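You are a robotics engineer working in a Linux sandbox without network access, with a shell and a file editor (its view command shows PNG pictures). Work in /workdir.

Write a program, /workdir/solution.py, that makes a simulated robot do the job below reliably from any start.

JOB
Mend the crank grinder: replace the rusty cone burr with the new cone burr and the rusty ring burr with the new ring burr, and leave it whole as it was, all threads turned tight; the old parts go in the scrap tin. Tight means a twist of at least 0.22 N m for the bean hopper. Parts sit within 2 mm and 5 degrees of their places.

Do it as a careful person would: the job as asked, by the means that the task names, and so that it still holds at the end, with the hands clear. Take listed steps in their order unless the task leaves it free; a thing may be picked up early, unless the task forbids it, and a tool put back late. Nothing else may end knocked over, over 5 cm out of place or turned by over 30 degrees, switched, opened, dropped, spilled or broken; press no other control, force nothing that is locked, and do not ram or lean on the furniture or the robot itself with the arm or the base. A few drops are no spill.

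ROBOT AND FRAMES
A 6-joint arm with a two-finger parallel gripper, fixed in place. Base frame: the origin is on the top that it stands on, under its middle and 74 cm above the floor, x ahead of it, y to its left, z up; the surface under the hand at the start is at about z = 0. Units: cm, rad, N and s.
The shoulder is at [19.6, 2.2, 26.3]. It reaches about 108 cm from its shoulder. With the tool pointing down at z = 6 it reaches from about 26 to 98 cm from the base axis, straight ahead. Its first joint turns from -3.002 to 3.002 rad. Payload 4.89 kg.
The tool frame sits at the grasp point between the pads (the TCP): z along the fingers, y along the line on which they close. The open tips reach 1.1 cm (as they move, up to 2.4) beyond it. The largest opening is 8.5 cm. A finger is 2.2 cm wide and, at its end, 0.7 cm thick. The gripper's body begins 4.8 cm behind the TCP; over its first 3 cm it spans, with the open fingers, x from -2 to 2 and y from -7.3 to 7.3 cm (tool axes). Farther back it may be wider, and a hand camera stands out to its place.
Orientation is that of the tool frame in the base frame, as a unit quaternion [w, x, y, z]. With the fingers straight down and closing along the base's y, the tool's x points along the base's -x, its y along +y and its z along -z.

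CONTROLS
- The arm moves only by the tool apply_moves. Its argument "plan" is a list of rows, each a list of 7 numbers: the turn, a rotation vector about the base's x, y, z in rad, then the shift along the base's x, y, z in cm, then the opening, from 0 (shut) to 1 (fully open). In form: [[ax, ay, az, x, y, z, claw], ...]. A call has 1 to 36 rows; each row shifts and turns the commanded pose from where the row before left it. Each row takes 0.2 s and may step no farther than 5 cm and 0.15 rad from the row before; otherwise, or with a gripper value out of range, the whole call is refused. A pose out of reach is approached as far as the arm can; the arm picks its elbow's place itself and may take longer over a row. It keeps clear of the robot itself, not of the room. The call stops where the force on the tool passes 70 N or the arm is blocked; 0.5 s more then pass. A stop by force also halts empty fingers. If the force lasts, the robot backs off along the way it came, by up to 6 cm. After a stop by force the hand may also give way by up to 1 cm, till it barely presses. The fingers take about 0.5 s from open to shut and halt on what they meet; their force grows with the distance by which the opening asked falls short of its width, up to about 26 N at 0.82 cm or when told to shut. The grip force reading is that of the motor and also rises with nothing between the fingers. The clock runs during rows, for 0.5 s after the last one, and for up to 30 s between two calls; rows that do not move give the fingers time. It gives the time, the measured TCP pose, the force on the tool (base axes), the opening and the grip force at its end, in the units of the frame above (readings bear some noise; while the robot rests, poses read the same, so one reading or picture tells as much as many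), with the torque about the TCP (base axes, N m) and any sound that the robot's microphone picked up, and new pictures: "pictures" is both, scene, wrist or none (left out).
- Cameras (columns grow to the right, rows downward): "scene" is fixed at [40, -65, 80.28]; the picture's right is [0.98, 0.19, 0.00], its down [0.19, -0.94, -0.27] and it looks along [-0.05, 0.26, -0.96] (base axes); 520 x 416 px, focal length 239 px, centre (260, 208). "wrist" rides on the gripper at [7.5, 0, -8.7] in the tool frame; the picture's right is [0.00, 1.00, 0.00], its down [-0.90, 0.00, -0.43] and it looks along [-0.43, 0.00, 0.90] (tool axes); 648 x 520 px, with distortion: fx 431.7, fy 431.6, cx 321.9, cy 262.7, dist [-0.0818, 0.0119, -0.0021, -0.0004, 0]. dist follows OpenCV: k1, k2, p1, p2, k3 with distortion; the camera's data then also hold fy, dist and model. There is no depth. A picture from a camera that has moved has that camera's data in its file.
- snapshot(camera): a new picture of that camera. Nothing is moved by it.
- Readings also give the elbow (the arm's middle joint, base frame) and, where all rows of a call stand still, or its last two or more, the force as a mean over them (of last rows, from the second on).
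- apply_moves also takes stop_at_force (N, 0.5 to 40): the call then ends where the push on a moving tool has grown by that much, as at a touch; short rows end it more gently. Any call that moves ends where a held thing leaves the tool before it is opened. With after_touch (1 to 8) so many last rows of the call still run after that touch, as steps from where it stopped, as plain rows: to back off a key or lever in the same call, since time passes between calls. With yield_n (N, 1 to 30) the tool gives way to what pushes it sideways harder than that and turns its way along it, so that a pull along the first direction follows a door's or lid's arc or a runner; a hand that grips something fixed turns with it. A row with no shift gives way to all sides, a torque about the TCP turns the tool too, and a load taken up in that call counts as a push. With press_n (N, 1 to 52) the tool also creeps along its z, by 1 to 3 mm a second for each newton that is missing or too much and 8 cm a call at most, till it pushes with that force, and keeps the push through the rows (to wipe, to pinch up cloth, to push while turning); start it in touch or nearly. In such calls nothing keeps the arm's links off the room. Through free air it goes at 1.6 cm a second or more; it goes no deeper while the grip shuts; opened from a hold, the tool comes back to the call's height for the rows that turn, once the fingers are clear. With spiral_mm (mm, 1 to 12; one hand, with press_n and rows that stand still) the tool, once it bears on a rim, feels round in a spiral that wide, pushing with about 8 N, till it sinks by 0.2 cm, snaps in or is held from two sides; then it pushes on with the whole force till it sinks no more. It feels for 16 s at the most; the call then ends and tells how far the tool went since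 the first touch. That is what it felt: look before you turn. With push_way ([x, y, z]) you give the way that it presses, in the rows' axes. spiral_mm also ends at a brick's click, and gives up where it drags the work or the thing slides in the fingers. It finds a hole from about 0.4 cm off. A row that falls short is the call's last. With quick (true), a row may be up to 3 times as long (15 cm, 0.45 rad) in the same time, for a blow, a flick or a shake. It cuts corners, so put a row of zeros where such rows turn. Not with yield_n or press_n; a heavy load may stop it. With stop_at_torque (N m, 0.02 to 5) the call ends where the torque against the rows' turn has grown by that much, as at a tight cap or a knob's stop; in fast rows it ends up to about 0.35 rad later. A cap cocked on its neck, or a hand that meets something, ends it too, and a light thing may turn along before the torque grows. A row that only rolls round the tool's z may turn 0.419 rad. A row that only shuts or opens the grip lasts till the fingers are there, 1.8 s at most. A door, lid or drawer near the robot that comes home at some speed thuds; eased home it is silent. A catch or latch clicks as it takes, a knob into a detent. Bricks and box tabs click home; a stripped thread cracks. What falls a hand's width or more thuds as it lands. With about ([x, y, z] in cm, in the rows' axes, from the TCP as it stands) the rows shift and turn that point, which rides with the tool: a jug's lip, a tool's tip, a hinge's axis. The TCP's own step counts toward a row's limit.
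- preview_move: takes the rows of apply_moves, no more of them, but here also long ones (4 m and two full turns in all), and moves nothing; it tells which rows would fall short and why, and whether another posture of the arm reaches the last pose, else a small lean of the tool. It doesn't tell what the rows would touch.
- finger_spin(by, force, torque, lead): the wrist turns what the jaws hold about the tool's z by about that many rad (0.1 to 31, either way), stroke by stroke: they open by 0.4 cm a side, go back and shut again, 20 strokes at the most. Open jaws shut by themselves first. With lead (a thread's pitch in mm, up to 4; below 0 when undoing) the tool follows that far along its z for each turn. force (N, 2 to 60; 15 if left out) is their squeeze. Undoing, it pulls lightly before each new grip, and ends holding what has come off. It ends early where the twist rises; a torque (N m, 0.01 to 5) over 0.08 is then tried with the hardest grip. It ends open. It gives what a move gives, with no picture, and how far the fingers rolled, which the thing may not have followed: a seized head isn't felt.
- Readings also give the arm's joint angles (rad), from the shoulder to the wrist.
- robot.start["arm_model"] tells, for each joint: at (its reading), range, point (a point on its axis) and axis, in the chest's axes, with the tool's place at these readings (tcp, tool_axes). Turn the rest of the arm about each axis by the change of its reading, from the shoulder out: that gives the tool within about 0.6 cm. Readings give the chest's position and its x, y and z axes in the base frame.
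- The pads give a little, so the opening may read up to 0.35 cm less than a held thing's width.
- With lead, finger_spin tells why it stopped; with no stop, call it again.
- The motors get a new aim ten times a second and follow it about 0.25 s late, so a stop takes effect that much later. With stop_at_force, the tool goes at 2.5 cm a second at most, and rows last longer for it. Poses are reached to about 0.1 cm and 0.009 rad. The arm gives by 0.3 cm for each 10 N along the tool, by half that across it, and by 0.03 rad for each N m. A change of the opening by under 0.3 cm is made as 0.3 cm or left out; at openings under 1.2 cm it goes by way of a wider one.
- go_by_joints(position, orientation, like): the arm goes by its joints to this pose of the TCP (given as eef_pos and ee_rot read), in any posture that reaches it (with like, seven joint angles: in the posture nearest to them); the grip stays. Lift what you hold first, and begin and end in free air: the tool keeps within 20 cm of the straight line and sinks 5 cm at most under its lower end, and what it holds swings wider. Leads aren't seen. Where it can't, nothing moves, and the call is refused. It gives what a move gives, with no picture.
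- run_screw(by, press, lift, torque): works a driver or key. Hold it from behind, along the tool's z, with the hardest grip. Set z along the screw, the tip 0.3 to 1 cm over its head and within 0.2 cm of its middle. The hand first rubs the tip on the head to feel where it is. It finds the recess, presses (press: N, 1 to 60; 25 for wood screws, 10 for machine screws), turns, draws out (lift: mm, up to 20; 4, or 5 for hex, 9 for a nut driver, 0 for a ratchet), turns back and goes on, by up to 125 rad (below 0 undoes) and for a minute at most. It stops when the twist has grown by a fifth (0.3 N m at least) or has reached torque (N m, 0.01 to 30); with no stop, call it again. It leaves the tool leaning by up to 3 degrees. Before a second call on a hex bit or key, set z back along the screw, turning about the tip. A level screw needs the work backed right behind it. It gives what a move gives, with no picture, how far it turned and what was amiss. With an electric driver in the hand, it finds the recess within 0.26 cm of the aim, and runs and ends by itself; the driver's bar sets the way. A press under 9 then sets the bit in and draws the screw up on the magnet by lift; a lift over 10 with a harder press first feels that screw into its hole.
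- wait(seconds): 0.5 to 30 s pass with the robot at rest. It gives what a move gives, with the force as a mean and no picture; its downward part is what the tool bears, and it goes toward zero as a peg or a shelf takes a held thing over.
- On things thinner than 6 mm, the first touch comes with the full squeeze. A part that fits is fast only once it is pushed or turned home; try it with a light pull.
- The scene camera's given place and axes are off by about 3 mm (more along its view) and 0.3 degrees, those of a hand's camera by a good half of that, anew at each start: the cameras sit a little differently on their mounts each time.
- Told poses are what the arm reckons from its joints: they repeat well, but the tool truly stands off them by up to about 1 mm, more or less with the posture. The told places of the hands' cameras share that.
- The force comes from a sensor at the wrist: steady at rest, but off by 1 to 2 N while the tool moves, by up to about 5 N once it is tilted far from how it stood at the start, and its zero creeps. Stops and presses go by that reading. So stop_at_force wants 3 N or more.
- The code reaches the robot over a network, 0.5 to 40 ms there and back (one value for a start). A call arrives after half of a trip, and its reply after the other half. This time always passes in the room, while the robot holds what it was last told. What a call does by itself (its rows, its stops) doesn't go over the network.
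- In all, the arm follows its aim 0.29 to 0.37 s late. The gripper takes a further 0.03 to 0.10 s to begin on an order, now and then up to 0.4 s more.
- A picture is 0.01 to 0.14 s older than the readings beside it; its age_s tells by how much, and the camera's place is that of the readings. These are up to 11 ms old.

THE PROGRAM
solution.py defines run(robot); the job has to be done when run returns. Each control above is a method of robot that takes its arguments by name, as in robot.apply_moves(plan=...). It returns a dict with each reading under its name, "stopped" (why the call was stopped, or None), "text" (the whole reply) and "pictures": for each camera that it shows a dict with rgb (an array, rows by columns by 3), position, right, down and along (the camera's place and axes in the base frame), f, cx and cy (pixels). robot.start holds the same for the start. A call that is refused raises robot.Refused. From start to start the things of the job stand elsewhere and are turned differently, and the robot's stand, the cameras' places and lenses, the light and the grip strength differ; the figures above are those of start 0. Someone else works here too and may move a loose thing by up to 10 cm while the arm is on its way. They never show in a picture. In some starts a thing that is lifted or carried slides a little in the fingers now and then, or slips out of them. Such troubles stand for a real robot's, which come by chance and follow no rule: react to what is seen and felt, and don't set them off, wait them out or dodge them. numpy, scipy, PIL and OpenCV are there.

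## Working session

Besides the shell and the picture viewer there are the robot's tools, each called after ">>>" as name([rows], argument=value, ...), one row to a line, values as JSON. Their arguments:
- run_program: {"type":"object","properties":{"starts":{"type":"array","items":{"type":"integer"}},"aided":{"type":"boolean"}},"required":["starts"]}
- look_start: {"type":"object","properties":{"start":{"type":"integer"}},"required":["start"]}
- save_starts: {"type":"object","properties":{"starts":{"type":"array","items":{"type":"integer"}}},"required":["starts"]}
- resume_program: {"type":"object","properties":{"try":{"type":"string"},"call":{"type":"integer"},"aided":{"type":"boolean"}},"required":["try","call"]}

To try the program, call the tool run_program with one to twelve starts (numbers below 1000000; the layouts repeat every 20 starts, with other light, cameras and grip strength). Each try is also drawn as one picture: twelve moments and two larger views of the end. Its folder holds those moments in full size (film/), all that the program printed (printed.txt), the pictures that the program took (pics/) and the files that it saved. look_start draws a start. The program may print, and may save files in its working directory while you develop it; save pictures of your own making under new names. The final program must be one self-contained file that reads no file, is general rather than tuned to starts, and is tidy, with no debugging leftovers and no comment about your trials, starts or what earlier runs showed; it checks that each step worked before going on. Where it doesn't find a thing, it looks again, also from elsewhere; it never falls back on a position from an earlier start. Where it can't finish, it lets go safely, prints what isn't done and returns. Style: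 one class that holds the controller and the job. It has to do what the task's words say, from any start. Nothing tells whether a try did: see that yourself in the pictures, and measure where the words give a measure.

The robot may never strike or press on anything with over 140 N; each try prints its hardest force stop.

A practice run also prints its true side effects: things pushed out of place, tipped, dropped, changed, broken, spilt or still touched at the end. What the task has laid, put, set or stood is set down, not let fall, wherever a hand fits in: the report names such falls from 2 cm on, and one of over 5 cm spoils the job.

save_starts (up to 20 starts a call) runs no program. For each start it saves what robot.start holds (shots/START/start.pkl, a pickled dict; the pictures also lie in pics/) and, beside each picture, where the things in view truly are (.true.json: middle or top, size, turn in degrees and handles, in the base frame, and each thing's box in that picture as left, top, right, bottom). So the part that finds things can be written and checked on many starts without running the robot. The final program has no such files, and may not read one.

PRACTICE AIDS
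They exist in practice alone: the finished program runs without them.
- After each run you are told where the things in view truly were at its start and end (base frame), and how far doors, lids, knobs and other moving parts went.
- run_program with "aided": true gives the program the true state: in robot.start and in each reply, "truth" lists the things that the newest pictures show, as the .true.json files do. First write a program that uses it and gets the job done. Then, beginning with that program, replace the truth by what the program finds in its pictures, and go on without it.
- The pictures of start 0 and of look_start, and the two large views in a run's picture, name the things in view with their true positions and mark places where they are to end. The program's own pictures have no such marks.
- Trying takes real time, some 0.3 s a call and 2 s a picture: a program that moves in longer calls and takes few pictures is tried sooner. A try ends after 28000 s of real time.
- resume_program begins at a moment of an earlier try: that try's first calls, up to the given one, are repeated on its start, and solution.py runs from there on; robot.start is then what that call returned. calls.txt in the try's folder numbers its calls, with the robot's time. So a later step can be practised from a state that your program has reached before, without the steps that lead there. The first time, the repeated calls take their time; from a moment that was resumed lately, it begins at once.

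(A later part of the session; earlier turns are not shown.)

```bash
cd /workdir && cat src/a_geometry.py src/b_arm.py
```

```text
"""Replaces the rusty cone burr and ring burr of a crank grinder with the new ones.

Things are found by matching the edges of simple shapes against the camera pictures.
Lengths are in cm, angles in rad, forces in N.
"""
import heapq
from contextlib import suppress
from functools import lru_cache
from types import SimpleNamespace

import cv2
import numpy as np
from scipy.spatial.transform import Rotation

UP = np.array([0.0, 0.0, 1.0])
DOWN = np.diag([-1.0, 1.0, -1.0])


def box(x, y, z, fillet=0.0, drawn=True, solid=True):
    """A box between the given limits: if drawn, its edges show; if solid, it hides and obstructs."""
    low, high = np.array([x, y, z], float).T
    return SimpleNamespace(is_box=True, middle=(low + high) / 2, half=(high - low) / 2,
                           fillet=fillet, drawn=drawn, solid=solid)


def lathe(outer, bore, rims):
    """A solid of revolution about z: its outer and inner profile and its sharp rims, as (z, radius)."""
    outer = np.array(outer, float)
    low, high, radius = outer[0, 0], outer[-1, 0], outer[:, 1].max()
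    return SimpleNamespace(is_box=False, middle=UP * (low + high) / 2,
                           half=np.array([radius, radius, (high - low) / 2]),
                           outer=outer, bore=np.array(bore, float), rims=rims, drawn=True, solid=True)


# The grinder's frame lies on the table under the burr axis: x toward the crank, y toward the back.
BOARD_TOP, PLATE_TOP, SEAT, NECK_TOP = 1.1, 3.0, 13.6, 14.9
TABLE = box((-200, 200), (-200, 200), (-20, 0), drawn=False)
BOARD = box((-24, 24), (-15.5, 17.5), (0, BOARD_TOP), 0.05)
LABEL = box((-22, -12), (-8.5, 10.5), (1.14, 1.15))
LEAFLET = [box((10, 56), (19 + 3 * k, 39 - 3 * k), (0, 9 * k + 9), drawn=False) for k in range(3)]
NECK = lathe([(SEAT, 2.57), (NECK_TOP, 2.57)], [(SEAT, 2.27), (NECK_TOP, 2.27)],
             [(NECK_TOP, 2.57), (NECK_TOP, 2.27)])
PLATE = box((-5.95, 5.95), (-6.47, 9.47), (BOARD_TOP, PLATE_TOP), 0.7)
HEAD = box((-4.17, 4.17), (-4.17, 8.64), (9.0, 13.52), 0.6)
GRINDER = [PLATE, HEAD, NECK, box((-3, 3), (3.5, 8.5), (PLATE_TOP, 9.0), drawn=False),
           box((4, 6.5), (4.7, 6.9), (5.5, 12), drawn=False), box((6, 9.6), (4.6, 7.0), (5.4, 7.9), drawn=False)]
TIN_RIM = box((-5.31, 5.31), (-7.31, 7.31), (1.84, 2.3), 0.14, solid=False)
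TIN_FLOOR = box((-5.2, 5.2), (-7.2, 7.2), (0, 0.4), drawn=False)
TIN_WALLS = [box(x, y, (0, 2.2), drawn=False)
             for x, y in (((-5.5, -5.2), (-7.5, 7.5)), ((5.2, 5.5), (-7.5, 7.5)),
                          ((-5.5, 5.5), (-7.5, -7.2)), ((-5.5, 5.5), (7.2, 7.5)))]

# A part's frame lies in the middle of its underside.
HOPPER = lathe([(0, 2.97), (8, 2.96)], [(0, 2.6), (2.8, 2.6), (2.81, 1.68), (3.2, 1.68), (3.21, 2.66), (8, 2.66)],
               [(0, 2.97), (0, 2.6), (2.7, 2.94), (3.2, 1.68), (8, 2.96), (8, 2.66)])
RING = lathe([(0, 2.15), (3, 2.15)], [(0, 1.49), (3, 1.79)], [(0, 2.15), (0, 1.49), (3, 2.15), (3, 1.79)])
CONE = lathe([(0, 1.4), (1.8, 0.8), (3.3, 0.8), (3.4, 0.7)], [(0, -1), (3.4, -1)], [(0, 1.4), (3.3, 0.8), (3.4, 0.7)])

# How each kind is handled: the height of the grip on it when taken from above, from the side and from
# below, how far the finger tips reach past that height, its tilt when it lies, and where its underside
# first meets the grinder and finally sits.
HOPPER_KIND = dict(shapes=[HOPPER], grip_heights=(5.0, 5.0, 3.0), bite=1.2, lying=np.pi / 2, meets=15.0, sits=13.8)
RING_KIND = dict(shapes=[RING], grip_heights=(2.35, 2.5, 0.8), bite=0.8, lying=np.pi / 2, meets=NECK_TOP, sits=SEAT,
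                 key_period=np.pi, key_play=0.03, key_torque=0.2)
CONE_KIND = dict(shapes=[CONE], grip_heights=(2.6, 3.1, 0.5), bite=0.7, lying=1.75, meets=15.4, sits=SEAT,
                 key_period=np.pi / 3, key_play=0.13, key_torque=0.1)
THREAD_PITCH, THREAD_END = 0.3, 14.7
STROKE, MOST_SPIN, SNUG_TURN = 5.3, 31, 0.09
TESTING_TORQUE, TIGHTENING_TORQUE, LOOSENING_TORQUE = 0.26, 0.32, 0.7

# The hand and the arm.
FULL_OPENING = 8.5
CAMERA_PLACE = np.array([7.5, 0, -8.7])
CAMERA_SIGHT = np.array([-0.339, 0, 0.941])
MOUNT_SPREAD = (0.2, 0.2, 0.3, 0.004, 0.004, 0.004)
PIVOT = np.array([6.0, 0, 26.3])
SHOULDER_OFFSET, WRIST_LENGTH, LINK_RADIUS = 13.4, 24.2, 6.0
WORK_RADII, FREE_RADII, MIDDLE_RADIUS = (29.0, 104.0), (45.0, 78.0), 62.0
EASY_STRETCH, MOST_STRETCH = 74.0, 81.0
MOST_ROLL, EASY_LEAN, MOST_LEAN = 2.7, np.radians(52), np.radians(72)
TRAVEL_HEIGHT, HOVER_HEIGHT, CLEAR_HEIGHT = 15.0, 19.5, 26.0
NEAR, FAR, OVERVIEW = 24.0, 36.0, 52.0

# Shares of an outline that the pictures must bear out.
FAINT, FAIR, GOOD = 0.28, 0.4, 0.55
RUST_REDNESS = 0.37
ATTEMPTS, TRIES_PER_GRIP = 24, 2

# Raised where a step went wrong and is to be tried again.
Setback = InterruptedError


def unit(v):
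    return v / np.maximum(np.linalg.norm(v, axis=-1, keepdims=True), 1e-9)


def wrap(angle):
    return (angle + np.pi) % (2 * np.pi) - np.pi


def rot(vector):
    return Rotation.from_rotvec(vector).as_matrix()


def rotvec(matrix):
    return Rotation.from_matrix(matrix).as_rotvec()


def swing(a, b):
    """The smallest turn, as a rotation vector, that takes direction a to direction b."""
    normal = np.cross(a, b)
    return unit(normal) * np.arctan2(np.linalg.norm(normal), np.dot(a, b))


def grid(*axes):
    return np.stack(np.meshgrid(*axes, indexing="ij"), -1).reshape(-1, len(axes))


def pose(place, axes):
    return SimpleNamespace(place=np.array(place, float), axes=axes)


def thing(name, shapes, place=(0, 0, 0), axes=np.eye(3), known=False, **more):
    return SimpleNamespace(name=name, shapes=shapes, place=np.array(place, float), axes=axes, known=known, **more)


def copy_of(body):
    return thing(body.name, body.shapes, body.place, body.axes)


def best_of(rated):
    """The best of the pairs (rating, candidate)."""
    return max(rated, key=lambda pair: pair[0])


def compose(a, b):
    return pose(to_world(a, b.place), a.axes @ b.axes)


def inverse(a):
    return pose(-a.place @ a.axes, a.axes.T)


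def raised(a, height):
    return pose(a.place + UP * height, a.axes)


def backed(tool, length):
    return pose(tool.place - length * tool.axes[:, 2], tool.axes)


def put(body, at):
    body.place, body.axes = at.place.copy(), at.axes


def straightened(tool, place):
    """The tool at place, with its fingers straight down."""
    return pose(place, rot(swing(tool.axes[:, 2], -UP)) @ tool.axes)


def is_near(a, b, length, angle):
    return np.linalg.norm(a.place - b.place) < length and np.linalg.norm(rotvec(a.axes.T @ b.axes)) < angle


def middle_of(body):
    return to_world(body, body.shapes[0].middle)


def solids(body):
    return [shape for shape in body.shapes if shape.solid]


def tilt_of(body):
    return np.arccos(np.clip(body.axes[2, 2], -1, 1))


def lean_of(tool):
    return np.pi - tilt_of(tool)


def to_local(body, points):
    return (points - body.place) @ body.axes


def to_world(body, points):
    return body.place + np.asarray(points, float) @ body.axes.T


def box_edges(shape, eye):
    """Points and tangents along the edges that bound a box as seen from eye."""
    offset, core = eye - shape.middle, shape.half - shape.fillet
    for k, i, j in ((0, 1, 2), (1, 2, 0), (2, 0, 1)):
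        if core[k] < 1.5:
            continue
        tangent = np.eye(3)[k]
        steps = np.linspace(-1, 1, int(min(4 + 2 * core[k], 20))) * (core[k] - 1.0)
        for si, sj in ((-1, -1), (-1, 1), (1, -1), (1, 1)):
            if (si * offset[i] > shape.half[i]) != (sj * offset[j] > shape.half[j]):
                side = si * np.eye(3)[i] + sj * np.eye(3)[j]
                normal = unit(np.cross(tangent, offset - side * core))
                start = shape.middle + side * core + shape.fillet * normal * np.sign(normal @ side)
                yield start + steps[:, None] * tangent, np.tile(tangent, (len(steps), 1))


def lathe_edges(shape, eye):
    """Points and tangents along the rims and the flanks of a solid of revolution."""
    for z, radius in shape.rims:
        a = np.linspace(0, 2 * np.pi, int(16 + 10 * radius), endpoint=False)
        yield (np.stack([radius * np.cos(a), radius * np.sin(a), z + 0 * a], 1),
               np.stack([-np.sin(a), np.cos(a), 0 * a], 1))
    for (z0, r0), (z1, r1) in zip(shape.outer, shape.outer[1:]):
        if z1 - z0 < 1.4:
            continue
        slope = (r1 - r0) / (z1 - z0)
        grazing = (r0 + slope * (eye[2] - z0)) / max(np.hypot(eye[0], eye[1]), 1e-6)
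        if abs(grazing) < 0.9:
            count = int(2 + 2 * (z1 - z0) * np.hypot(eye[0], eye[1]) / np.linalg.norm(eye - shape.middle))
            steps = np.linspace(0.15, 0.85, count) * (z1 - z0)
            for a in np.arctan2(eye[1], eye[0]) + np.arccos(grazing) * np.array([-1, 1]):
                outward = np.array([np.cos(a), np.sin(a), 0.0])
                tangent = slope * outward + UP
                yield r0 * outward + z0 * UP + steps[:, None] * tangent, np.tile(unit(tangent), (count, 1))


def hides(shape, points, eye):
    """Which of the points the shape hides from eye."""
    rays = unit(eye - points)
    if shape.is_box:
        half = np.maximum(shape.half - 0.3 * shape.fillet - 0.04, 0)
        ends = (shape.middle + np.array([-half, half])[:, None] - points) / np.where(rays == 0, 1e-9, rays)
        return np.maximum(ends.min(0).max(1), 0.1) < ends.max(0).min(1)
    size, nearest = np.linalg.norm(shape.half), ((shape.middle - points) * rays).sum(1, keepdims=True)
    close = np.linalg.norm(points + nearest * rays - shape.middle, axis=1) < size
    steps = nearest[close] + np.linspace(-size, size, 48)
    spots = points[close, None] + steps[..., None] * rays[close, None]
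    radius, z = np.hypot(spots[..., 0], spots[..., 1]), spots[..., 2]
    within = (steps > 0.03) & (abs(z - shape.middle[2]) < shape.half[2] - 0.03)
    under_skin = within & (radius < np.interp(z, *shape.outer.T) - 0.03)
    past_bore = within & (radius > np.interp(z, *shape.bore.T) + 0.03)
    close[close] = under_skin.any(1) & past_bore.any(1)
    return close


def hidden(bodies, points, eye):
    covered = np.zeros(len(points), bool)
    for body in bodies:
        for shape in solids(body):
            covered |= hides(shape, to_local(body, points), to_local(body, eye))
    return covered


def outline(body, eye, others=()):
    """The points and tangents of the body's edges that can be seen from eye; points in line count once."""
    pieces = [piece for shape in body.shapes if shape.drawn
              for piece in (box_edges if shape.is_box else lathe_edges)(shape, to_local(body, eye))]
    points, tangents = (np.concatenate(column) for column in zip(*pieces))
    points = to_world(body, points)
    seen = np.flatnonzero(~hidden([body, *others], points, eye))
    cells = np.round(unit(points[seen] - eye) * np.linalg.norm(body.place - eye) / 0.25) @ [1, 1e4, 1e8]
    seen = np.sort(seen[np.unique(cells, return_index=True)[1]])
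    return points[seen], tangents[seen] @ body.axes.T


def distance(body, points):
    """How far the points lie outside the body; hollow parts count as filled."""
    local, gaps = to_local(body, points), []
    for shape in solids(body):
        beyond = abs(local - shape.middle) - shape.half
        if not shape.is_box:
            radius = np.interp(local[..., 2], *shape.outer.T)
            beyond = np.stack([np.hypot(local[..., 0], local[..., 1]) - radius, beyond[..., 2]], -1)
        gaps.append(np.linalg.norm(np.maximum(beyond, 0), axis=-1) + np.minimum(beyond.max(-1), 0))
    return np.min(gaps, 0)


def finger_tip(opening):
    return 2.4 - 1.3 * (max(opening - 1.2, 0) / 7.3) ** 2


def finger_boxes(opening):
    """The pads and links of both fingers, in the tool frame."""
    tip, inner = finger_tip(opening), opening / 2
    limits = [(1.1, inner, inner + 0.75, tip - 3.75, tip),
              (0.9, inner + 0.7, inner + 1.3, tip - 3.75, tip - 0.8),
              (1.4, inner + 0.3, inner + 3.1, tip - 6, tip - 3.6),
              (2.0, inner, max(inner + 3.1, 6.3), -8, tip - 5.4)]
    return [box((-x, x), sorted((side * y0, side * y1)), (z0, z1))
            for x, y0, y1, z0, z1 in limits for side in (-1, 1)]


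def corners(shape):
    return shape.middle + shape.half * grid((-1, 1), (-1, 1), (-1, 1))


def lowest_point(part, axes):
    """From a part's origin to the point on which it would rest if it were turned like axes."""
    axis = axes[:, 2]
    downhill = unit(axis * axis[2] - UP) * (abs(axis[2]) < 0.999)
    rim = part.shapes[0].outer @ np.stack([axis, downhill])
    return rim[rim[:, 2] < rim[:, 2].min() + 0.03].mean(0)


def leanings(tilts):
    """Frames whose z leans by each of the tilts, all the way round."""
    return [rot(UP * a) @ rot([0, tilt, 0]) for tilt in tilts
            for a in np.linspace(0, 2 * np.pi, max(round(24 * np.sin(tilt)), 1), endpoint=False)]


def skin(shape, spacing):
    """Points all over a shape."""
    if shape.is_box:
        return shape.middle + grid(*(np.linspace(-half, half, 2 + int(2 * half / spacing)) for half in shape.half))
    z, a = grid(np.linspace(*shape.outer[[0, -1], 0], 2 + int(2 * shape.half[2] / spacing)),
                np.arange(16) * np.pi / 8).T
    radius = np.interp(z, *shape.outer.T)
    return np.stack([radius * np.cos(a), radius * np.sin(a), z], 1)


@lru_cache(maxsize=None)
def hand_points(opening):
    """Points all over the fingers, the gripper's body and the camera, in the tool frame."""
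    body = [box((-2, 2), (-4, 4), (-8, -4.8)), box((-5.6, -3.4), (-1.7, 1.7), (-11.8, -7.3)),
            box((3.8, 10.1), (-1.4, 1.4), (-12, -8.2)), lathe([(-20, 4), (-8, 3.8)], [], [])]
    return np.vstack([skin(shape, 1.2) for shape in finger_boxes(opening)] + [skin(shape, 1.8) for shape in body])


def wrist_frame(place, along):
    """For a tool at place that points along: its axes with the last joint at zero, and the elbow's axis."""
    wrist = place - WRIST_LENGTH * along - PIVOT
    bearing = np.arctan2(wrist[1], wrist[0]) - np.arcsin(min(SHOULDER_OFFSET / np.hypot(wrist[0], wrist[1]), 1))
    sideways = np.array([-np.sin(bearing), np.cos(bearing), 0])
    x = unit(np.cross(sideways, along))
    return np.stack([x, np.cross(along, x), along], 1), sideways


def roll_of(tool):
    """The angle of the last joint."""
    return rotvec(wrist_frame(tool.place, tool.axes[:, 2])[0].T @ tool.axes)[2]


def wrist_joints(tool):
    """The places of the wrist's joints, from the hand to the forearm's end."""
    axes, sideways = wrist_frame(tool.place, tool.axes[:, 2])
    wrist = backed(tool, WRIST_LENGTH).place
    return wrist + np.cumsum([0 * UP, 10 * axes[:, 0], -SHOULDER_OFFSET * sideways], 0)


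def stretch_of(tool):
    """How far the forearm's end is from the shoulder."""
    return np.linalg.norm(wrist_joints(tool)[-1] - PIVOT)


def link_points(tool):
    """Points along the middle of the wrist's links and the lower forearm."""
    joints = list(wrist_joints(tool))
    joints.append(joints[-1] + 15 * unit(PIVOT + 39 * UP - joints[-1]))
    return np.vstack([np.linspace(a, b, 4) for a, b in zip(joints, joints[1:])])


def path(start, goal, step, turn):
    """Poses from start to goal that go round the arm's base and keep the wrist's roll within its range."""
    def state(tool):
        x, y, z = tool.place
        return np.array([np.hypot(x, y), np.arctan2(y, x), z, roll_of(tool), *swing(-UP, tool.axes[:, 2])])

    def poses(count):
        for radius, bearing, z, roll, *lean in np.linspace(state(start), state(goal), count + 1):
            place = np.array([radius * np.cos(bearing), radius * np.sin(bearing), z])
            yield pose(place, wrist_frame(place, rot(lean) @ -UP)[0] @ rot(UP * roll))

    rough = rows_along(list(poses(8)))
    most = max(np.linalg.norm(rough[:, 3:], axis=1).max() / step, np.linalg.norm(rough[:, :3], axis=1).max() / turn)
    return list(poses(int(8 * most) + 1))


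def rows_along(poses):
    return np.array([[*rotvec(b.axes @ a.axes.T), *(b.place - a.place)] for a, b in zip(poses, poses[1:])])

class GrinderMender:
    """Sees the grinder and its parts, moves the arm and does the repair."""

    def __init__(self, robot):
        self.robot = robot
        self.mount = np.zeros(6)
        self.chance = np.random.default_rng(0)
        self.setbacks = self.tries_in_grip = 0
        self.claw = 1.0
        self.held = self.grip = self.tool = self.opening = None
        self.read(robot.start)
        self.aim = self.tool
        self.table = thing("table", [TABLE], known=True)
        self.board = thing("board", [BOARD, LABEL])
        self.leaflet = thing("leaflet", LEAFLET)
        self.grinder = thing("grinder", GRINDER)
        self.tin = thing("scrap tin", [TIN_RIM, TIN_FLOOR, *TIN_WALLS])
        self.parts = [thing(name, rusty="rusty" in name, settled=False, views=[], **kind) for name, kind in (
            ("bean hopper", HOPPER_KIND), ("rusty ring burr", RING_KIND), ("rusty cone burr", CONE_KIND),
            ("new cone burr", CONE_KIND), ("new ring burr", RING_KIND))]
        self.hopper, self.old_ring, self.old_cone, self.new_cone, self.new_ring = self.parts

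    def standing(self, *without):
        """The things known to stand on the board or the table."""
        left_out = [body.name for body in (*without, self.held) if body]
        return [body for body in (self.grinder, self.tin, self.leaflet, *self.parts)
                if body.known and body.name not in left_out]

    # Moving

    def read(self, reply):
        w, x, y, z = reply["ee_rot"]
        self.tool = pose(reply["eef_pos"], Rotation.from_quat([x, y, z, w]).as_matrix())
        self.opening = reply["width"]
        if self.held:
            put(self.held, compose(self.tool, self.grip))

    def grips(self, part):
        """Whether the fingers stand as far apart as the part is wide or long."""
        heights, radii = part.shapes[0].outer.T
        return 2 * min(*radii, heights[-1] / 2) - 0.4 < self.opening < 2 * radii.max() + 0.9

    def send(self, rows, **options):
        """Runs the rows and gives the reply; anything but a clean run or a touch asked for is a setback."""
        reply = self.robot.apply_moves(plan=[[*map(float, row), self.claw] for row in rows], **options)
        self.read(reply)
        aim, stopped = self.aim, reply["stopped"] or ""
        for row in rows:
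            aim = pose(aim.place + row[3:], rot(row[:3]) @ aim.axes)
        lag, twist = self.tool.place - aim.place, rotvec(self.tool.axes @ aim.axes.T)
        led = stopped or "press_n" in options
        followed = not led and np.linalg.norm(lag) < 0.5 and np.linalg.norm(twist) < 0.05
        self.aim = pose(aim.place + 0.4 * lag, rot(0.4 * twist) @ aim.axes) if followed else self.tool
        if self.held and "left the tool" in stopped:
            self.read(self.robot.wait(seconds=1))
        if self.held and not self.grips(self.held):
            self.held.known, self.held = False, None
            raise Setback("it slipped out of the fingers")
        if any(sign in stopped for sign in ("left the tool", "limit", "blocked")):
            raise Setback(stopped)
        if not led and np.linalg.norm(lag) > 1.5:
            raise Setback("the arm fell short")
        return reply

    def follow(self, poses, **options):
        """Moves through the poses; tells whether a touch ended the move."""
        rows = rows_along(poses)
        return any(self.send(rows[k:k + 36], **options)["stopped"] for k in range(0, len(rows), 36))

    def move(self, goal, step=3.5, **options):
        return self.follow(path(self.aim, goal, step, 0.14), **options)

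    def set_opening(self, opening):
        claw = float(np.clip(opening / FULL_OPENING, 0, 1))
        if claw != self.claw:
            self.claw = claw
            self.send(np.zeros((1, 6)))

    def screw_in(self, angle):
        """Turns the hopper down its thread by that angle at most; tells whether it became tight."""
        stopped = None
        while not stopped and angle > 1:
            reply = self.robot.finger_spin(by=angle, force=30, lead=10 * THREAD_PITCH, torque=TIGHTENING_TORQUE)
            angle -= max(abs(reply.get("fingers rolled", 0)), 5)
            stopped = reply["stopped"]
            self.read(reply)
        self.aim, self.claw = self.tool, min(self.opening / FULL_OPENING, 1.0)
        return "torque asked" in (stopped or "")

    # Planning

    def gaps(self, tools, opening, bodies, load=False):
        """How far hand, wrist and, with load, the held part stay from each of the bodies at all these poses."""
        points = hand_points(round(opening, 1))
        if load and self.held:
            points = np.vstack([points, to_world(self.grip, skin(self.held.shapes[0], 1.2))])
        points = np.vstack([to_world(tool, points) for tool in tools])
        links = np.vstack([link_points(tool) for tool in tools])
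        return np.array([min(distance(body, points).min(), distance(body, links).min() - LINK_RADIUS)
                         for body in bodies])

    def obstacles(self, *without):
        return [self.table, *[self.board] * self.board.known, *self.standing(*without)]

    def route(self, goal):
        """The corners of a way up, across and down to goal."""
        far = np.linalg.norm((goal.place - self.aim.place)[:2]) > 4
        height = max(self.aim.place[2], goal.place[2], TRAVEL_HEIGHT * far)
        while True:
            ends = [raised(end, height - end.place[2]) for end in (self.aim, goal)]
            if height > 45 or self.gaps(path(*ends, 2, 0.3), self.opening, self.obstacles(), True).min() > 2:
                return [*ends, goal]
            height += 1.5

    def travel(self, goal):
        """Goes to goal by its route, and feels its way on the last stretch down."""
        for corner in self.route(goal):
            sinking = corner.place[2] < min(self.aim.place[2] - 1, CLEAR_HEIGHT)
            options = dict(stop_at_force=12) if sinking else {}
            if not is_near(self.aim, corner, 0.1, 0.01) and self.move(corner, **options):
                raise Setback("the hand met something on its way")

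    def reaches(self, goal, standoff):
        turns = [self.aim, *self.route(backed(goal, standoff)), goal]
        poses = [self.aim] + [p for a, b in zip(turns, turns[1:]) for p in path(a, b, 12, 0.6)[1:]]
        reply = self.robot.preview_move(plan=[[*map(float, row), self.claw] for row in rows_along(poses)[:36]])
        return "row" not in str(reply.get("would fall short"))

    def choose(self, options, standoff=0.0, least=0.08, target=None):
        """The best of the options (cost, tool pose, openings) that the arm reaches with the hand clear.

        The hand comes in along its fingers from standoff, at the first of the openings, round target.
        """
        bodies, roll_now = self.obstacles(target), roll_of(self.aim)
        queue = []
        for k, (cost, tool, _) in enumerate(options):
            if lean_of(tool) < MOST_LEAN and abs(roll := roll_of(tool)) < MOST_ROLL:
                strain = 0.1 * abs(roll - roll_now) + 0.1 * roll ** 2 + 40 * max(lean_of(tool) - EASY_LEAN, 0)
                variety = self.chance.random() * min(self.setbacks, 3) * 0.5
                queue.append((cost + strain + variety, k, False))
        heapq.heapify(queue)
        previews = 0
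        while queue and previews < 60:
            cost, k, clear = heapq.heappop(queue)
            _, tool, openings = options[k]
            if clear:
                previews += 1
                if self.reaches(tool, standoff):
                    return tool, openings[0]
                continue
            if self.gaps([tool], openings[0], bodies).min() <= least:
                continue
            way = [backed(tool, length) for length in np.linspace(0, standoff, 3)]
            way += [raised(way[-1], height) for height in (4, 8)]
            if (stretch := max(map(stretch_of, way))) > MOST_STRETCH:
                continue
            gaps = np.minimum(self.gaps(way, openings[0], bodies), self.gaps([tool], openings[-1], bodies))
            if gaps.min() > least and (not target or self.gaps(way[:2], openings[0], [target])[0] > 0.1):
                cost += 0.7 * (np.maximum(least + 1.5 - gaps, 0) ** 2).sum() + 0.2 * max(stretch - EASY_STRETCH, 0)
                heapq.heappush(queue, (cost, k, True))
        raise Setback("the hand finds no clear way")
```

```bash
cd /workdir && cat src/c_vision.py src/d_finding.py
```

```text
    # Seeing

    def make_view(self, picture, covers=None):
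        """Undistorts a picture and finds its edges; for the hand camera, covers are sets of points to mask."""
        lens = np.array([[picture["f"], 0, picture["cx"]],
                         [0, picture.get("fy", picture["f"]), picture["cy"]], [0, 0, 1]])
        rgb = np.float32(picture["rgb"])
        size = rgb.shape[1::-1]
        maps = cv2.initUndistortRectifyMap(lens, picture.get("dist"), None, lens, size, cv2.CV_32FC1)
        rgb = np.maximum(cv2.remap(rgb, *maps, cv2.INTER_CUBIC, borderMode=cv2.BORDER_REPLICATE), 0)
        view = SimpleNamespace(lens=lens, size=np.array(size), rgb=rgb, on_hand=covers is not None,
                               position=np.array(picture["position"], float), free=np.ones(size[::-1], np.uint8),
                               axes=np.stack([picture[key] for key in ("right", "down", "along")], 1))
        for points in covers or ():
            cv2.fillConvexPoly(view.free, cv2.convexHull(np.int32(self.project(view, points))), 0)
        view.free = cv2.erode(view.free, np.ones((7, 7), np.uint8), borderType=cv2.BORDER_CONSTANT, borderValue=0)
        smooth = cv2.GaussianBlur(np.sqrt(rgb + 16), (0, 0), 1.0)
        dx, dy = (cv2.Scharr(smooth, cv2.CV_32F, *order) for order in ((1, 0), (0, 1)))
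        energy = (dx * dx + dy * dy).sum(2)
        noise = np.percentile(energy[view.free > 0], 35) + 0.05
        doubled = np.dstack([(dx * dx - dy * dy).sum(2), 2 * (dx * dy).sum(2)]) * view.free[..., None]
        view.edges = np.float32(doubled / noise)
        view.field = np.float32(doubled / (energy + 4 * noise)[..., None]).view(np.complex64)[..., 0]
        return view

    def camera(self, view):
        """The camera's place and the matrix that takes offsets from it to homogeneous pixels."""
        mount = self.mount if view.on_hand else np.zeros(6)
        return view.position + view.axes @ mount[:3], view.lens @ (view.axes @ rot(mount[3:])).T

    def project(self, view, points):
        eye, matrix = self.camera(view)
        spots = (points - eye) @ matrix.T
        return spots[..., :2] / np.maximum(spots[..., 2:], 0.5)

    def pixel(self, view, image, points):
        """The image's values where the points are seen; the border stands for all that lies outside."""
        column, row = np.moveaxis(np.int32(np.clip(self.project(view, points) + 0.5, 0, view.size - 1)), -1, 0)
        return image[row, column]

    def trace(self, view, body, others=()):
        """The body's edge points in view, their pixels and the normals there, as complex numbers."""
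        points, tangents = outline(body, self.camera(view)[0], [b for b in others if b.name != body.name])
        pixels = self.project(view, points)
        along = unit(self.project(view, points + 0.01 * tangents) - pixels)
        return points, pixels, along[:, 1] - 1j * along[:, 0]

    def rating(self, views, body, others=()):
        """How well the views' edges follow the body's outline (-1 to 1), and how many points tell."""
        votes = []
        for view in views:
            points, _, normals = self.trace(view, body, others)
            free = self.pixel(view, view.free, points) > 0
            votes.extend((self.pixel(view, view.field, points) / normals ** 2).real[free])
        return sum(votes) / (len(votes) + 10), len(votes)

    def colour(self, views, body, low, high):
        """The logarithm of the body's red and green between two heights on it, where nothing big hides it."""
        points = skin(body.shapes[0], 0.5) * [0.9, 0.9, 1]
        points = to_world(body, points[(low <= points[:, 2]) & (points[:, 2] <= high)])
        screens = [] if self.on_axis(body, 1.0) else self.standing(body)
        colours = np.vstack([self.pixel(view, view.rgb, points)[
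            (self.pixel(view, view.free, points) > 0) & ~hidden(screens, points, self.camera(view)[0])]
            for view in views])
        return np.median(np.log(colours[:, :2] + 4), 0) if len(colours) else np.full(2, np.nan)

    def looks_like(self, part, trial, views):
        """Whether the colours are the part's: rusty or not, or amber above a dark collar for the hopper."""
        if part is self.hopper:
            red, green = np.transpose([self.colour(views, trial, *heights) for heights in ((0, 2.7), (5.3, 8))])
            return red[1] > red[0] - 0.12 and (red - green).max() > -0.1
        red, green = self.colour(views, trial, 0, 4)
        return red - green > RUST_REDNESS if part.rusty else red - green < RUST_REDNESS

    def match(self, view, body, others, reach):
        """Seeks an edge within reach pixels across each outline point.

        Gives the points, how their pixels move across the edge as they move, the edges' offsets and weights.
        """
        points, pixels, normals = self.trace(view, body, others)
        keep = self.pixel(view, view.free, points) > 0
        points, pixels, normals = points[keep], pixels[keep], normals[keep]
        if not len(points):
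            return points, points, np.zeros(0), np.zeros(0)
        across = np.stack([normals.real, normals.imag], 1)
        steps = np.arange(-np.ceil(reach) - 1, np.ceil(reach) + 1.5)
        spots = np.float32(pixels[:, None] + steps[:, None] * across[:, None])
        edges = cv2.remap(view.edges, spots, None, cv2.INTER_CUBIC).view(np.complex64)[..., 0]
        aligned = (edges / normals[:, None] ** 2).real
        strength = np.sqrt(np.maximum(aligned, 0))
        before, here, after = strength[:, :-2], strength[:, 1:-1], strength[:, 2:]
        peak = (here > before) & (here >= after) & (here > 1.8) & (aligned > 0.7 * abs(edges))[:, 1:-1]
        offset = steps[1:-1] + 0.5 * (after - before) / np.maximum(2 * here - before - after, 1e-6)
        weight = peak * here ** 2 / (here ** 2 + 16)
        best = np.arange(len(points)), (weight * np.exp(-(steps[1:-1] / reach) ** 2)).argmax(1)
        eye, matrix = self.camera(view)
        slope = across @ matrix[:2] - (across * pixels).sum(1)[:, None] * matrix[2]
        return points, slope / ((points - eye) @ matrix[2])[:, None], offset[best] * peak[best], weight[best]

    def fit(self, views, bodies, others=(), reach=4.0, calibrate=False):
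        """Moves the bodies till their outlines lie on the views' edges.

        bodies are pairs of a body and the spread of its present place and turn along its own axes.
        With calibrate the hand camera's place on its mount is fitted as well.
        """
        count = 6 * len(bodies) + 6
        spread = np.concatenate([s for _, s in bodies] + [MOUNT_SPREAD if calibrate else [1e-6] * 6])
        moved = np.append(np.zeros(count - 6), self.mount * calibrate)
        for span in (*np.geomspace(reach, 1.5, 6), 1.5, 1.5):
            normal, pull = np.diag(spread ** -2.0), -moved * spread ** -2.0
            for view in views:
                eye = self.camera(view)[0]
                for k, (body, _) in enumerate(bodies):
                    points, slope, offset, weight = self.match(view, body, others, span)
                    rows = np.zeros((len(points), count))
                    rows[:, 6 * k:6 * k + 6] = np.hstack([slope @ body.axes,
                                                          np.cross(points - body.place, slope) @ body.axes])
                    rows[:, -6:] = -np.hstack([slope @ view.axes, np.cross(points - eye, slope) @ view.axes])
                    weighted = rows.T * weight / (1 + (2.5 * offset / span) ** 2)
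                    normal += weighted @ rows
                    pull += weighted @ offset
            step = np.linalg.solve(normal, pull)
            moved += step
            for (body, _), change in zip(bodies, step.reshape(-1, 6)):
                body.place, body.axes = to_world(body, change[:3]), body.axes @ rot(change[3:])
            if calibrate:
                self.mount = moved[-6:].copy()

    def scan(self, views, body, spots, postures, others=()):
        """Tries the body on each spot in each posture, a pair of axes and the offset from origin to spot.

        Gives the best placings, best first.
        """
        tiles = np.unique(spots // [6, 6, 8], axis=0, return_inverse=True)[1].ravel()
        lift = UP * body.shapes[0].middle[2]
        sights = [(self.pixel(view, view.free, spots + lift) > 0) & ~hidden(others, spots + lift, self.camera(view)[0])
                  for view in views]
        found = []
        for tile in range(tiles.max() + 1):
            here = spots[tiles == tile]
            seen = [(view, sight[tiles == tile]) for view, sight in zip(views, sights) if sight[tiles == tile].any()]
            for axes, offset in postures if seen else ():
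                trial = thing(body.name, body.shapes, here.mean(0) - offset, axes)
                votes = sum(sight * self.votes(view, trial, here - here.mean(0)) for view, sight in seen)
                scores = votes / (sum(sight for _, sight in seen) + 0.5)
                trial.place = here[scores.argmax()] - offset
                found.append((scores.max(), trial))
        return [trial for _, trial in sorted(found, key=lambda pair: -pair[0])]

    def votes(self, view, body, shifts):
        """The support for the body's outline after each of the shifts."""
        points, _, normals = self.trace(view, body)
        every = 1 + len(points) // 70
        eye, matrix = self.camera(view)
        u, v, w = (np.float32(shifts @ row)[:, None] + np.float32((points[::every] - eye) @ row) for row in matrix)
        maps = (np.clip(coordinate / np.maximum(w, 1), -9, 9999) for coordinate in (u, v))
        field = cv2.remap(view.field[..., None].view(np.float32), *maps, cv2.INTER_LINEAR)
        return (field.view(np.complex64)[..., 0] @ np.complex64(normals[::every] ** -2)).real / (u.shape[1] + 2)

    def colour_guesses(self, view, places):
        """Those places, with their turns, at which the view shows most like grinder, board, label and table."""
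        red, green, blue = np.moveaxis(cv2.GaussianBlur(view.rgb, (0, 0), 1.0) + 8, 2, 0)
        looks = np.dstack([3 * np.log((green + blue) / (2 * red)), np.log(green)])
        board = grid(np.linspace(-22.8, 22.8, 13), np.linspace(-14.3, 16.3, 9), [BOARD_TOP])
        board = board[(abs(board[:, 0]) > 21) | (abs(board[:, 1] - 1) > 14)]
        patches = [(board, (0, 0)), (board * [1.13, 1.18, 0], (-1.1, 0.2)),
                   (grid((-20, -17, -14), np.linspace(-6, 8, 5), [BOARD_TOP]), (0, 0.65)),
                   (grid((-2.5, 0, 2.5), (4.5, 6, 7.5), [SEAT]), (2.2, -0.6)),
                   (grid((-4.5, 4.5), (-5, 0, 4, 8), [PLATE_TOP]), (2.2, -0.6))]
        points = np.vstack([patch for patch, _ in patches])
        pattern = np.vstack([np.tile(look, (len(patch), 1)) for patch, look in patches])
        pattern -= pattern.mean(0)
        found = []
        for yaw in np.arange(0, 2 * np.pi, 0.1):
            spots = places[:, None] + points @ rot(UP * yaw).T
            free = self.pixel(view, view.free, spots)[..., None] > 0
            seen = free * self.pixel(view, looks, spots)
            seen = free * (seen - seen.sum(1, keepdims=True) / (free.sum(1, keepdims=True) + 1e-6))
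            scores = (seen * pattern).sum((1, 2)) / np.sqrt((seen ** 2).sum((1, 2)) + 5)
            found += [(scores[k], pose(places[k], rot(UP * yaw))) for k in np.argsort(-scores)[:3]]
        guesses = []
        for _, guess in sorted(found, key=lambda pair: -pair[0]):
            if all(np.linalg.norm(guess.place - other.place) > 6 or abs(rotvec(guess.axes.T @ other.axes)[2]) > 0.3
                   for other in guesses):
                guesses.append(guess)
        return guesses[:5]

    def seek_board(self, view, middle, reach):
        """The pose at which the board's and the label's edges fit the view best, and its rating."""
        steps = np.arange(-reach, reach, 1 + reach / 60)
        places = [middle[0], middle[1], 0] + grid(steps, steps, [0])
        places = places[abs(np.linalg.norm(places, axis=1) - MIDDLE_RADIUS) < 33]
        best = (0, None)
        for guess in self.colour_guesses(view, places) if len(places) else ():
            for frame in (guess, compose(guess, pose(2 * BOARD.middle * [1, 1, 0], rot(UP * np.pi)))):
                board = thing("board", self.board.shapes, frame.place, frame.axes)
                span = 2.5 * view.lens[0, 0] / np.linalg.norm(view.position - board.place)
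                for pixels in (span, span / 2):
                    self.fit([view], [(board, (2, 2, 1e-3, 1e-4, 1e-4, 0.1))], reach=max(pixels, 2))
                best = best_of([best, (self.rating([view], board)[0], board)])
        return best

    # Finding

    def look(self):
        """A view from the hand camera at rest; the pose of a held part is measured from it on the way."""
        picture = self.send(np.zeros((1, 6)), pictures="wrist")["pictures"]["wrist"]
        covers = [to_world(self.tool, corners(shape)) for shape in finger_boxes(self.opening)]
        if self.held:
            self.measure_grip(self.make_view(picture, covers))
            covers.append(to_world(self.held, skin(self.held.shapes[0], 1.2)))
        return self.make_view(picture, covers)

    def measure_grip(self, view):
        """Notes where the held part sits between the fingers, in which it may have slid or tipped."""
        part = self.held
        trials = [copy_of(part)]
        spread = (0.15, 0.04, 0.15, 0.004, 0.05, 1e-4)
        self.fit([view], [(trials[0], spread)], reach=3)
        if self.rating([view], trials[0])[0] < GOOD:
            pivot = UP * part.grip_heights[0]
            slides = grid(np.arange(-1, 1.01, 0.08), [0], np.arange(-0.8, 2 * part.bite + 1.2, 0.08))
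            for angles in ([0], np.arange(-0.7, 0.71, 0.05)):
                tipped = [part.axes @ rot([0, angle, 0]) for angle in angles]
                trials += self.scan([view], part, to_world(part, pivot) + slides @ self.tool.axes.T,
                                    [(axes, axes @ pivot) for axes in tipped])[:5]
            for trial in trials[1:]:
                self.fit([view], [(trial, spread)], reach=3)
        rated = []
        for trial in trials:
            slide = np.linalg.norm(middle_of(trial) - middle_of(part))
            tip = np.linalg.norm(trial.axes[:, 2] - part.axes[:, 2])
            rated.append((self.rating([view], trial)[0] - min(0.2 * slide, 0.08) - min(tip, 0.1), trial))
        rating, found = best_of(rated)
        if rating > FAIR - 0.06:
            put(part, found)
            self.grip = compose(inverse(self.tool), part)

    def look_at(self, point, length, count):
        """Views of a point from about that far, from count different sides; the hand leans out to far ones."""
        if not self.held:
            self.set_opening(FULL_OPENING)
        screens = [body for body in self.standing() if distance(body, point) > 0.3]
        around = point + grid((-1.5, 1.5), (-1.5, 1.5), [0])
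        leans = (0, 0.45) if np.linalg.norm(point[:2]) > FREE_RADII[1] else [0]
        views, taken = [], []
        for _ in range(count):
            options = []
            for yaw, farther, lean in grid(np.arange(16) * np.pi / 8, (0, 4, 8, 14), leans):
                axes = rot(lean * unit(np.cross(point, UP))) @ rot(UP * yaw) @ DOWN
                eye = point - axes @ CAMERA_SIGHT * (length + farther)
                apart = min([np.linalg.norm(rotvec(axes.T @ other)) for other in taken] + [2.0])
                cost = 0.15 * farther + 3 * lean + 6 * hidden(screens, around, eye).mean() - 2 * apart
                options.append((cost, pose(eye - axes @ CAMERA_PLACE, axes), [self.opening]))
            goal, _ = self.choose(options, least=8 if self.held else 2.2)
            self.travel(goal)
            taken.append(goal.axes)
            views.append(self.look())
        return views

    def ground(self, middle, reach, step, tops):
        """Spots round middle, each on the table or the last of the tops (body, box) that lies there."""
        steps = np.arange(-reach, reach, step)
        spots = [middle[0], middle[1], 0] + grid(steps, steps, [0])
        for body, top in tops:
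            local = to_local(body, spots)
            over = (abs(local - top.middle) < top.half)[:, :2].all(1)
            local[:, 2] = top.middle[2] + top.half[2]
            spots[over, 2] = to_world(body, local[over])[:, 2]
        return spots

    def track(self, views):
        """Checks grinder and tin against the views and follows them; tells whether both were where believed."""
        stayed = True
        for body, spread, enough in ((self.grinder, (0.3, 0.3, 1e-3, 1e-4, 1e-4, 0.04), 65),
                                     (self.tin, (0.3, 0.3, 0.1, 0.02, 0.02, 0.04), 30)):
            others = self.standing(body)
            rating, count = self.rating(views, body, others)
            if body.known and (count < enough or rating > (GOOD if count > 80 else FAINT)):
                continue
            trials = [copy_of(body)]
            self.fit(views, [(trials[0], spread)], others, reach=6)
            if self.rating(views, trials[0], others)[0] < GOOD:
                others = [other for other in others if not self.on_axis(other, 1.0)]
                spots = self.ground(body.place, 13, 0.3, [(self.board, BOARD)] * (body is self.tin))
                turned = [(rot(UP * angle) @ body.axes, 0 * UP) for angle in np.arange(-0.7, 0.71, 0.05)]
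                trials += self.scan(views[-2:], body, spots, turned, others)[:4]
                for trial in trials[1:]:
                    self.fit(views, [(trial, spread)], others, reach=4)
            rating, best = best_of([(self.rating(views, trial, others)[0], trial) for trial in trials]
                                   + [(rating + 0.1, body)] * body.known)
            if body.known and (rating < FAIR or not is_near(best, body, 2.0, 0.25)):
                body.known = False
                raise Setback(f"the {body.name} is not where it was")
            if rating > FAIR and not (body.known and is_near(best, body, 0.4, 0.06)):
                stayed, body.known = False, True
                self.shift(body, best)
        return stayed

    def shift(self, body, found):
        """Takes on the body's new pose, and moves along what sits in it."""
        for part in self.parts:
            if part.known and part is not self.held and (
                    self.in_tin(part.place) if body is self.tin else self.on_axis(part, 1.0)):
                put(part, compose(found, compose(inverse(body), part)))
        put(body, found)

    def centre_grinder(self, views):
        """Measures the grinder's place more exactly from close views of its neck."""
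        grinder, others, steps = self.grinder, self.standing(self.grinder), np.arange(-0.9, 0.9, 0.06)
        turned = [(rot(UP * angle) @ grinder.axes, 0 * UP) for angle in np.arange(-0.12, 0.13, 0.02)]
        trials = [copy_of(grinder), *self.scan(views, grinder, grinder.place + grid(steps, steps, [0]), turned)[:5]]
        for trial in trials:
            self.fit(views, [(trial, (0.3, 0.3, 1e-3, 1e-4, 1e-4, 0.04))], others, reach=3)
        put(grinder, best_of([(GOOD, grinder)] + [(self.rating(views, t, others)[0], t) for t in trials])[1])

    def on_axis(self, body, within):
        x, y, z = to_local(self.grinder, body.place)
        return np.hypot(x, y) < within and z > SEAT - 1

    def find_fixtures(self):
        for body in (self.grinder, self.tin):
            for length in (FAR, OVERVIEW):
                if not body.known:
                    self.track(self.look_at(middle_of(body), length, 2))
            if not body.known:
                raise Setback(f"the {body.name} is not to be seen")

    def refine(self, part, trial, views):
        """Fits a trial pose of the part to the views; gives its rating, or 0 if its colours are wrong."""
        others = self.standing(part)
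        self.fit(views, [(trial, (0.3, 0.3, 0.3, 0.15, 0.15, 1e-4))], others, reach=3)
        if tilt_of(trial) < 0.045:
            put(trial, pose(middle_of(trial) - part.shapes[0].middle, np.eye(3)))
            self.fit(views, [(trial, (0.1, 0.1, 0.1, 1e-4, 1e-4, 1e-4))], others, reach=2)
        return self.rating(views, trial, others)[0] * self.looks_like(part, trial, views)

    def search(self, part, views, middle, reach, tilts, step=0.2):
        """Seeks the part round middle, resting on anything at any of the tilts; gives the best rating and pose."""
        tops = [(self.board, BOARD), (self.grinder, PLATE)] + [(self.tin, TIN_FLOOR)] * self.tin.known
        head = to_world(self.grinder, np.vstack([
            grid(np.arange(-4.2, 4.2, step), np.arange(-4.2, 8.7, step), [SEAT]),
            grid(np.arange(-2.8, 2.8, step), np.arange(-2.8, 2.8, step), np.arange(SEAT + 0.3, 15.6, 0.3))]))
        spots = np.vstack([self.ground(middle, reach, step, tops), head[(abs(head - middle)[:, :2] < reach).all(1)]])
        postures = [(axes, lowest_point(part, axes)) for axes in leanings(tilts)]
        trials = self.scan(views, part, spots, postures, self.standing(part))[:12]
        return best_of([(self.refine(part, trial, views), trial) for trial in trials] + [(0, part)])

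    def inspect(self, part):
        """Measures the part from close by, in doubt from more sides; tells whether it is about where believed."""
        part.views = self.look_at(middle_of(part), NEAR, 2)
        self.track(part.views)
        found = copy_of(part)
        rating = self.refine(part, found, part.views)
        for tilts in ([0], np.linspace(0, np.pi, 19)):
            if rating < GOOD:
                reach = 0.8 + np.linalg.norm(part.shapes[0].half)
                rating, found = best_of([(rating, found),
                                         self.search(part, part.views, middle_of(part), reach, tilts, 0.15)])
        flipped = copy_of(found)
        put(flipped, compose(found, pose(2 * part.shapes[0].middle, DOWN)))
        rated = [(rating, found), (self.refine(part, flipped, part.views) - 0.05, flipped)]
        if self.on_axis(found, 0.8):
            self.centre_grinder(part.views)
            for height in (0, 0.5, 1.0, 1.5):
                seated = thing(part.name, part.shapes, self.grinder.place + UP * (part.sits + height))
                rated.append((self.refine(part, seated, part.views), seated))
        rating, found = best_of(rated)
        if FAIR < rating < GOOD + 0.03:
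            part.views = self.look_at(middle_of(found), NEAR, 4)
            rating = self.refine(part, found, part.views)
        part.known = rating > FAIR + 0.06
        if part.known:
            put(part, found)
            if self.on_axis(part, 0.15) and tilt_of(part) < 0.02:
                self.grinder.place[:2] = (self.grinder.place[:2] + part.place[:2]) / 2
        return part.known

    def seek(self, part, middle, thorough):
        """Looks round middle for the part, standing, lying or, if thorough, leaning; tells whether it is found."""
        self.find_fixtures()
        views = self.look_at(middle, FAR, 3)
        self.track(views)
        searches = [([0], FAIR), ([part.lying, np.pi], FAIR), (np.linspace(0.22, 2.7, 12), FAINT)]
        for tilts, enough in searches if thorough else searches[:2]:
            rating, trial = self.search(part, views, middle, 13, tilts)
            if rating > enough:
                put(part, trial)
                if self.inspect(part):
                    return True
        return False

    def locate(self, part):
        """Finds the part: where it was last, else round there, else farther and farther away, in two rounds."""
        if part.known and self.inspect(part):
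            return
        last = middle_of(part) * [1, 1, 0] + 3 * UP
        areas = to_world(self.board, grid(np.arange(-36, 37, 18), np.arange(-45, 28, 18), [3]))
        for middle in 2 * [last, *sorted(areas, key=lambda area: np.linalg.norm(area - last))]:
            if WORK_RADII[0] < np.linalg.norm(middle) < WORK_RADII[1] and distance(self.leaflet, middle) > 0:
                with suppress(Setback):
                    if self.seek(part, middle, np.linalg.norm(middle - last) < 20):
                        return
                with suppress(Setback):
                    self.back_off()
        raise RuntimeError(f"the {part.name} is nowhere to be seen")

    def overviews(self):
        """Views in which to seek the board: from the fixed camera, and from the hand as it goes round."""
        yield self.make_view(self.robot.start["pictures"]["scene"])
        bearing = np.arctan2(self.tool.place[1], self.tool.place[0])
        yield self.look()
        for angle in sorted(np.arange(-1.8, 1.9, 0.6), key=lambda angle: abs(angle - bearing)):
            yield from self.look_at(rot(UP * angle) @ [58, 0, 5], OVERVIEW, 1)
            yield self.make_view(self.robot.snapshot(camera="scene")["pictures"]["scene"])

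    def find_board(self):
        """Finds the board and gives the hand camera's view of it."""
        for overview in self.overviews():
            rating, guess = self.seek_board(overview, (0, 0), 95)
            if rating > FAINT:
                views = self.look_at(guess.place + 5 * UP, OVERVIEW, 1)
                rating, board = self.seek_board(views[0], guess.place, 10)
                if rating > FAIR:
                    put(self.board, board)
                    put(self.leaflet, board)
                    self.board.known = self.leaflet.known = True
                    return views
        raise RuntimeError("the grinder is nowhere to be seen")

    def survey(self):
        """Finds everything, and how the hand camera sits on its mount by rolling it over the hopper."""
        views = self.find_board()
        put(self.grinder, self.board)
        put(self.tin, compose(self.board, pose((17.5, -3, BOARD_TOP), np.eye(3))))
        above = self.board.place + 30 * UP
        for roll in (-2.3, -0.8, 0.8, 2.3):
            self.travel(pose(above, wrist_frame(above, -UP)[0] @ rot(UP * roll)))
            views.append(self.look())
        flat = (0.5, 0.5, 0.02, 1e-4, 1e-4, 0.02)
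        self.fit(views, [(self.board, flat)], [self.grinder], reach=8, calibrate=True)
        put(self.grinder, self.board)
        self.track(views)
        self.find_fixtures()
        for part in (self.hopper, self.old_ring, self.old_cone):
            put(part, raised(self.grinder, part.sits))
            part.known = True
        self.fit(views, [(self.hopper, (0.2, 0.2, 0.03, 1e-4, 1e-4, 1e-4))], reach=5)
        if self.rating(views, self.hopper)[0] > FAINT:
            self.fit(views, [(self.board, flat), (self.hopper, (0.2, 0.2, 0.03, 1e-4, 1e-4, 1e-4))],
                     [self.grinder, self.hopper], reach=4, calibrate=True)
        label = to_world(self.board, LABEL.middle)
        views = views[1:] + self.look_at(label, FAR + 4, 2)
        for part in (self.new_cone, self.new_ring):
            rating, trial = self.search(part, views, self.board.place, 34, [0])
            part.known = rating > FAIR
            put(part, trial if part.known else pose(label, np.eye(3)))
            if not part.known:
                self.locate(part)
        return True
```

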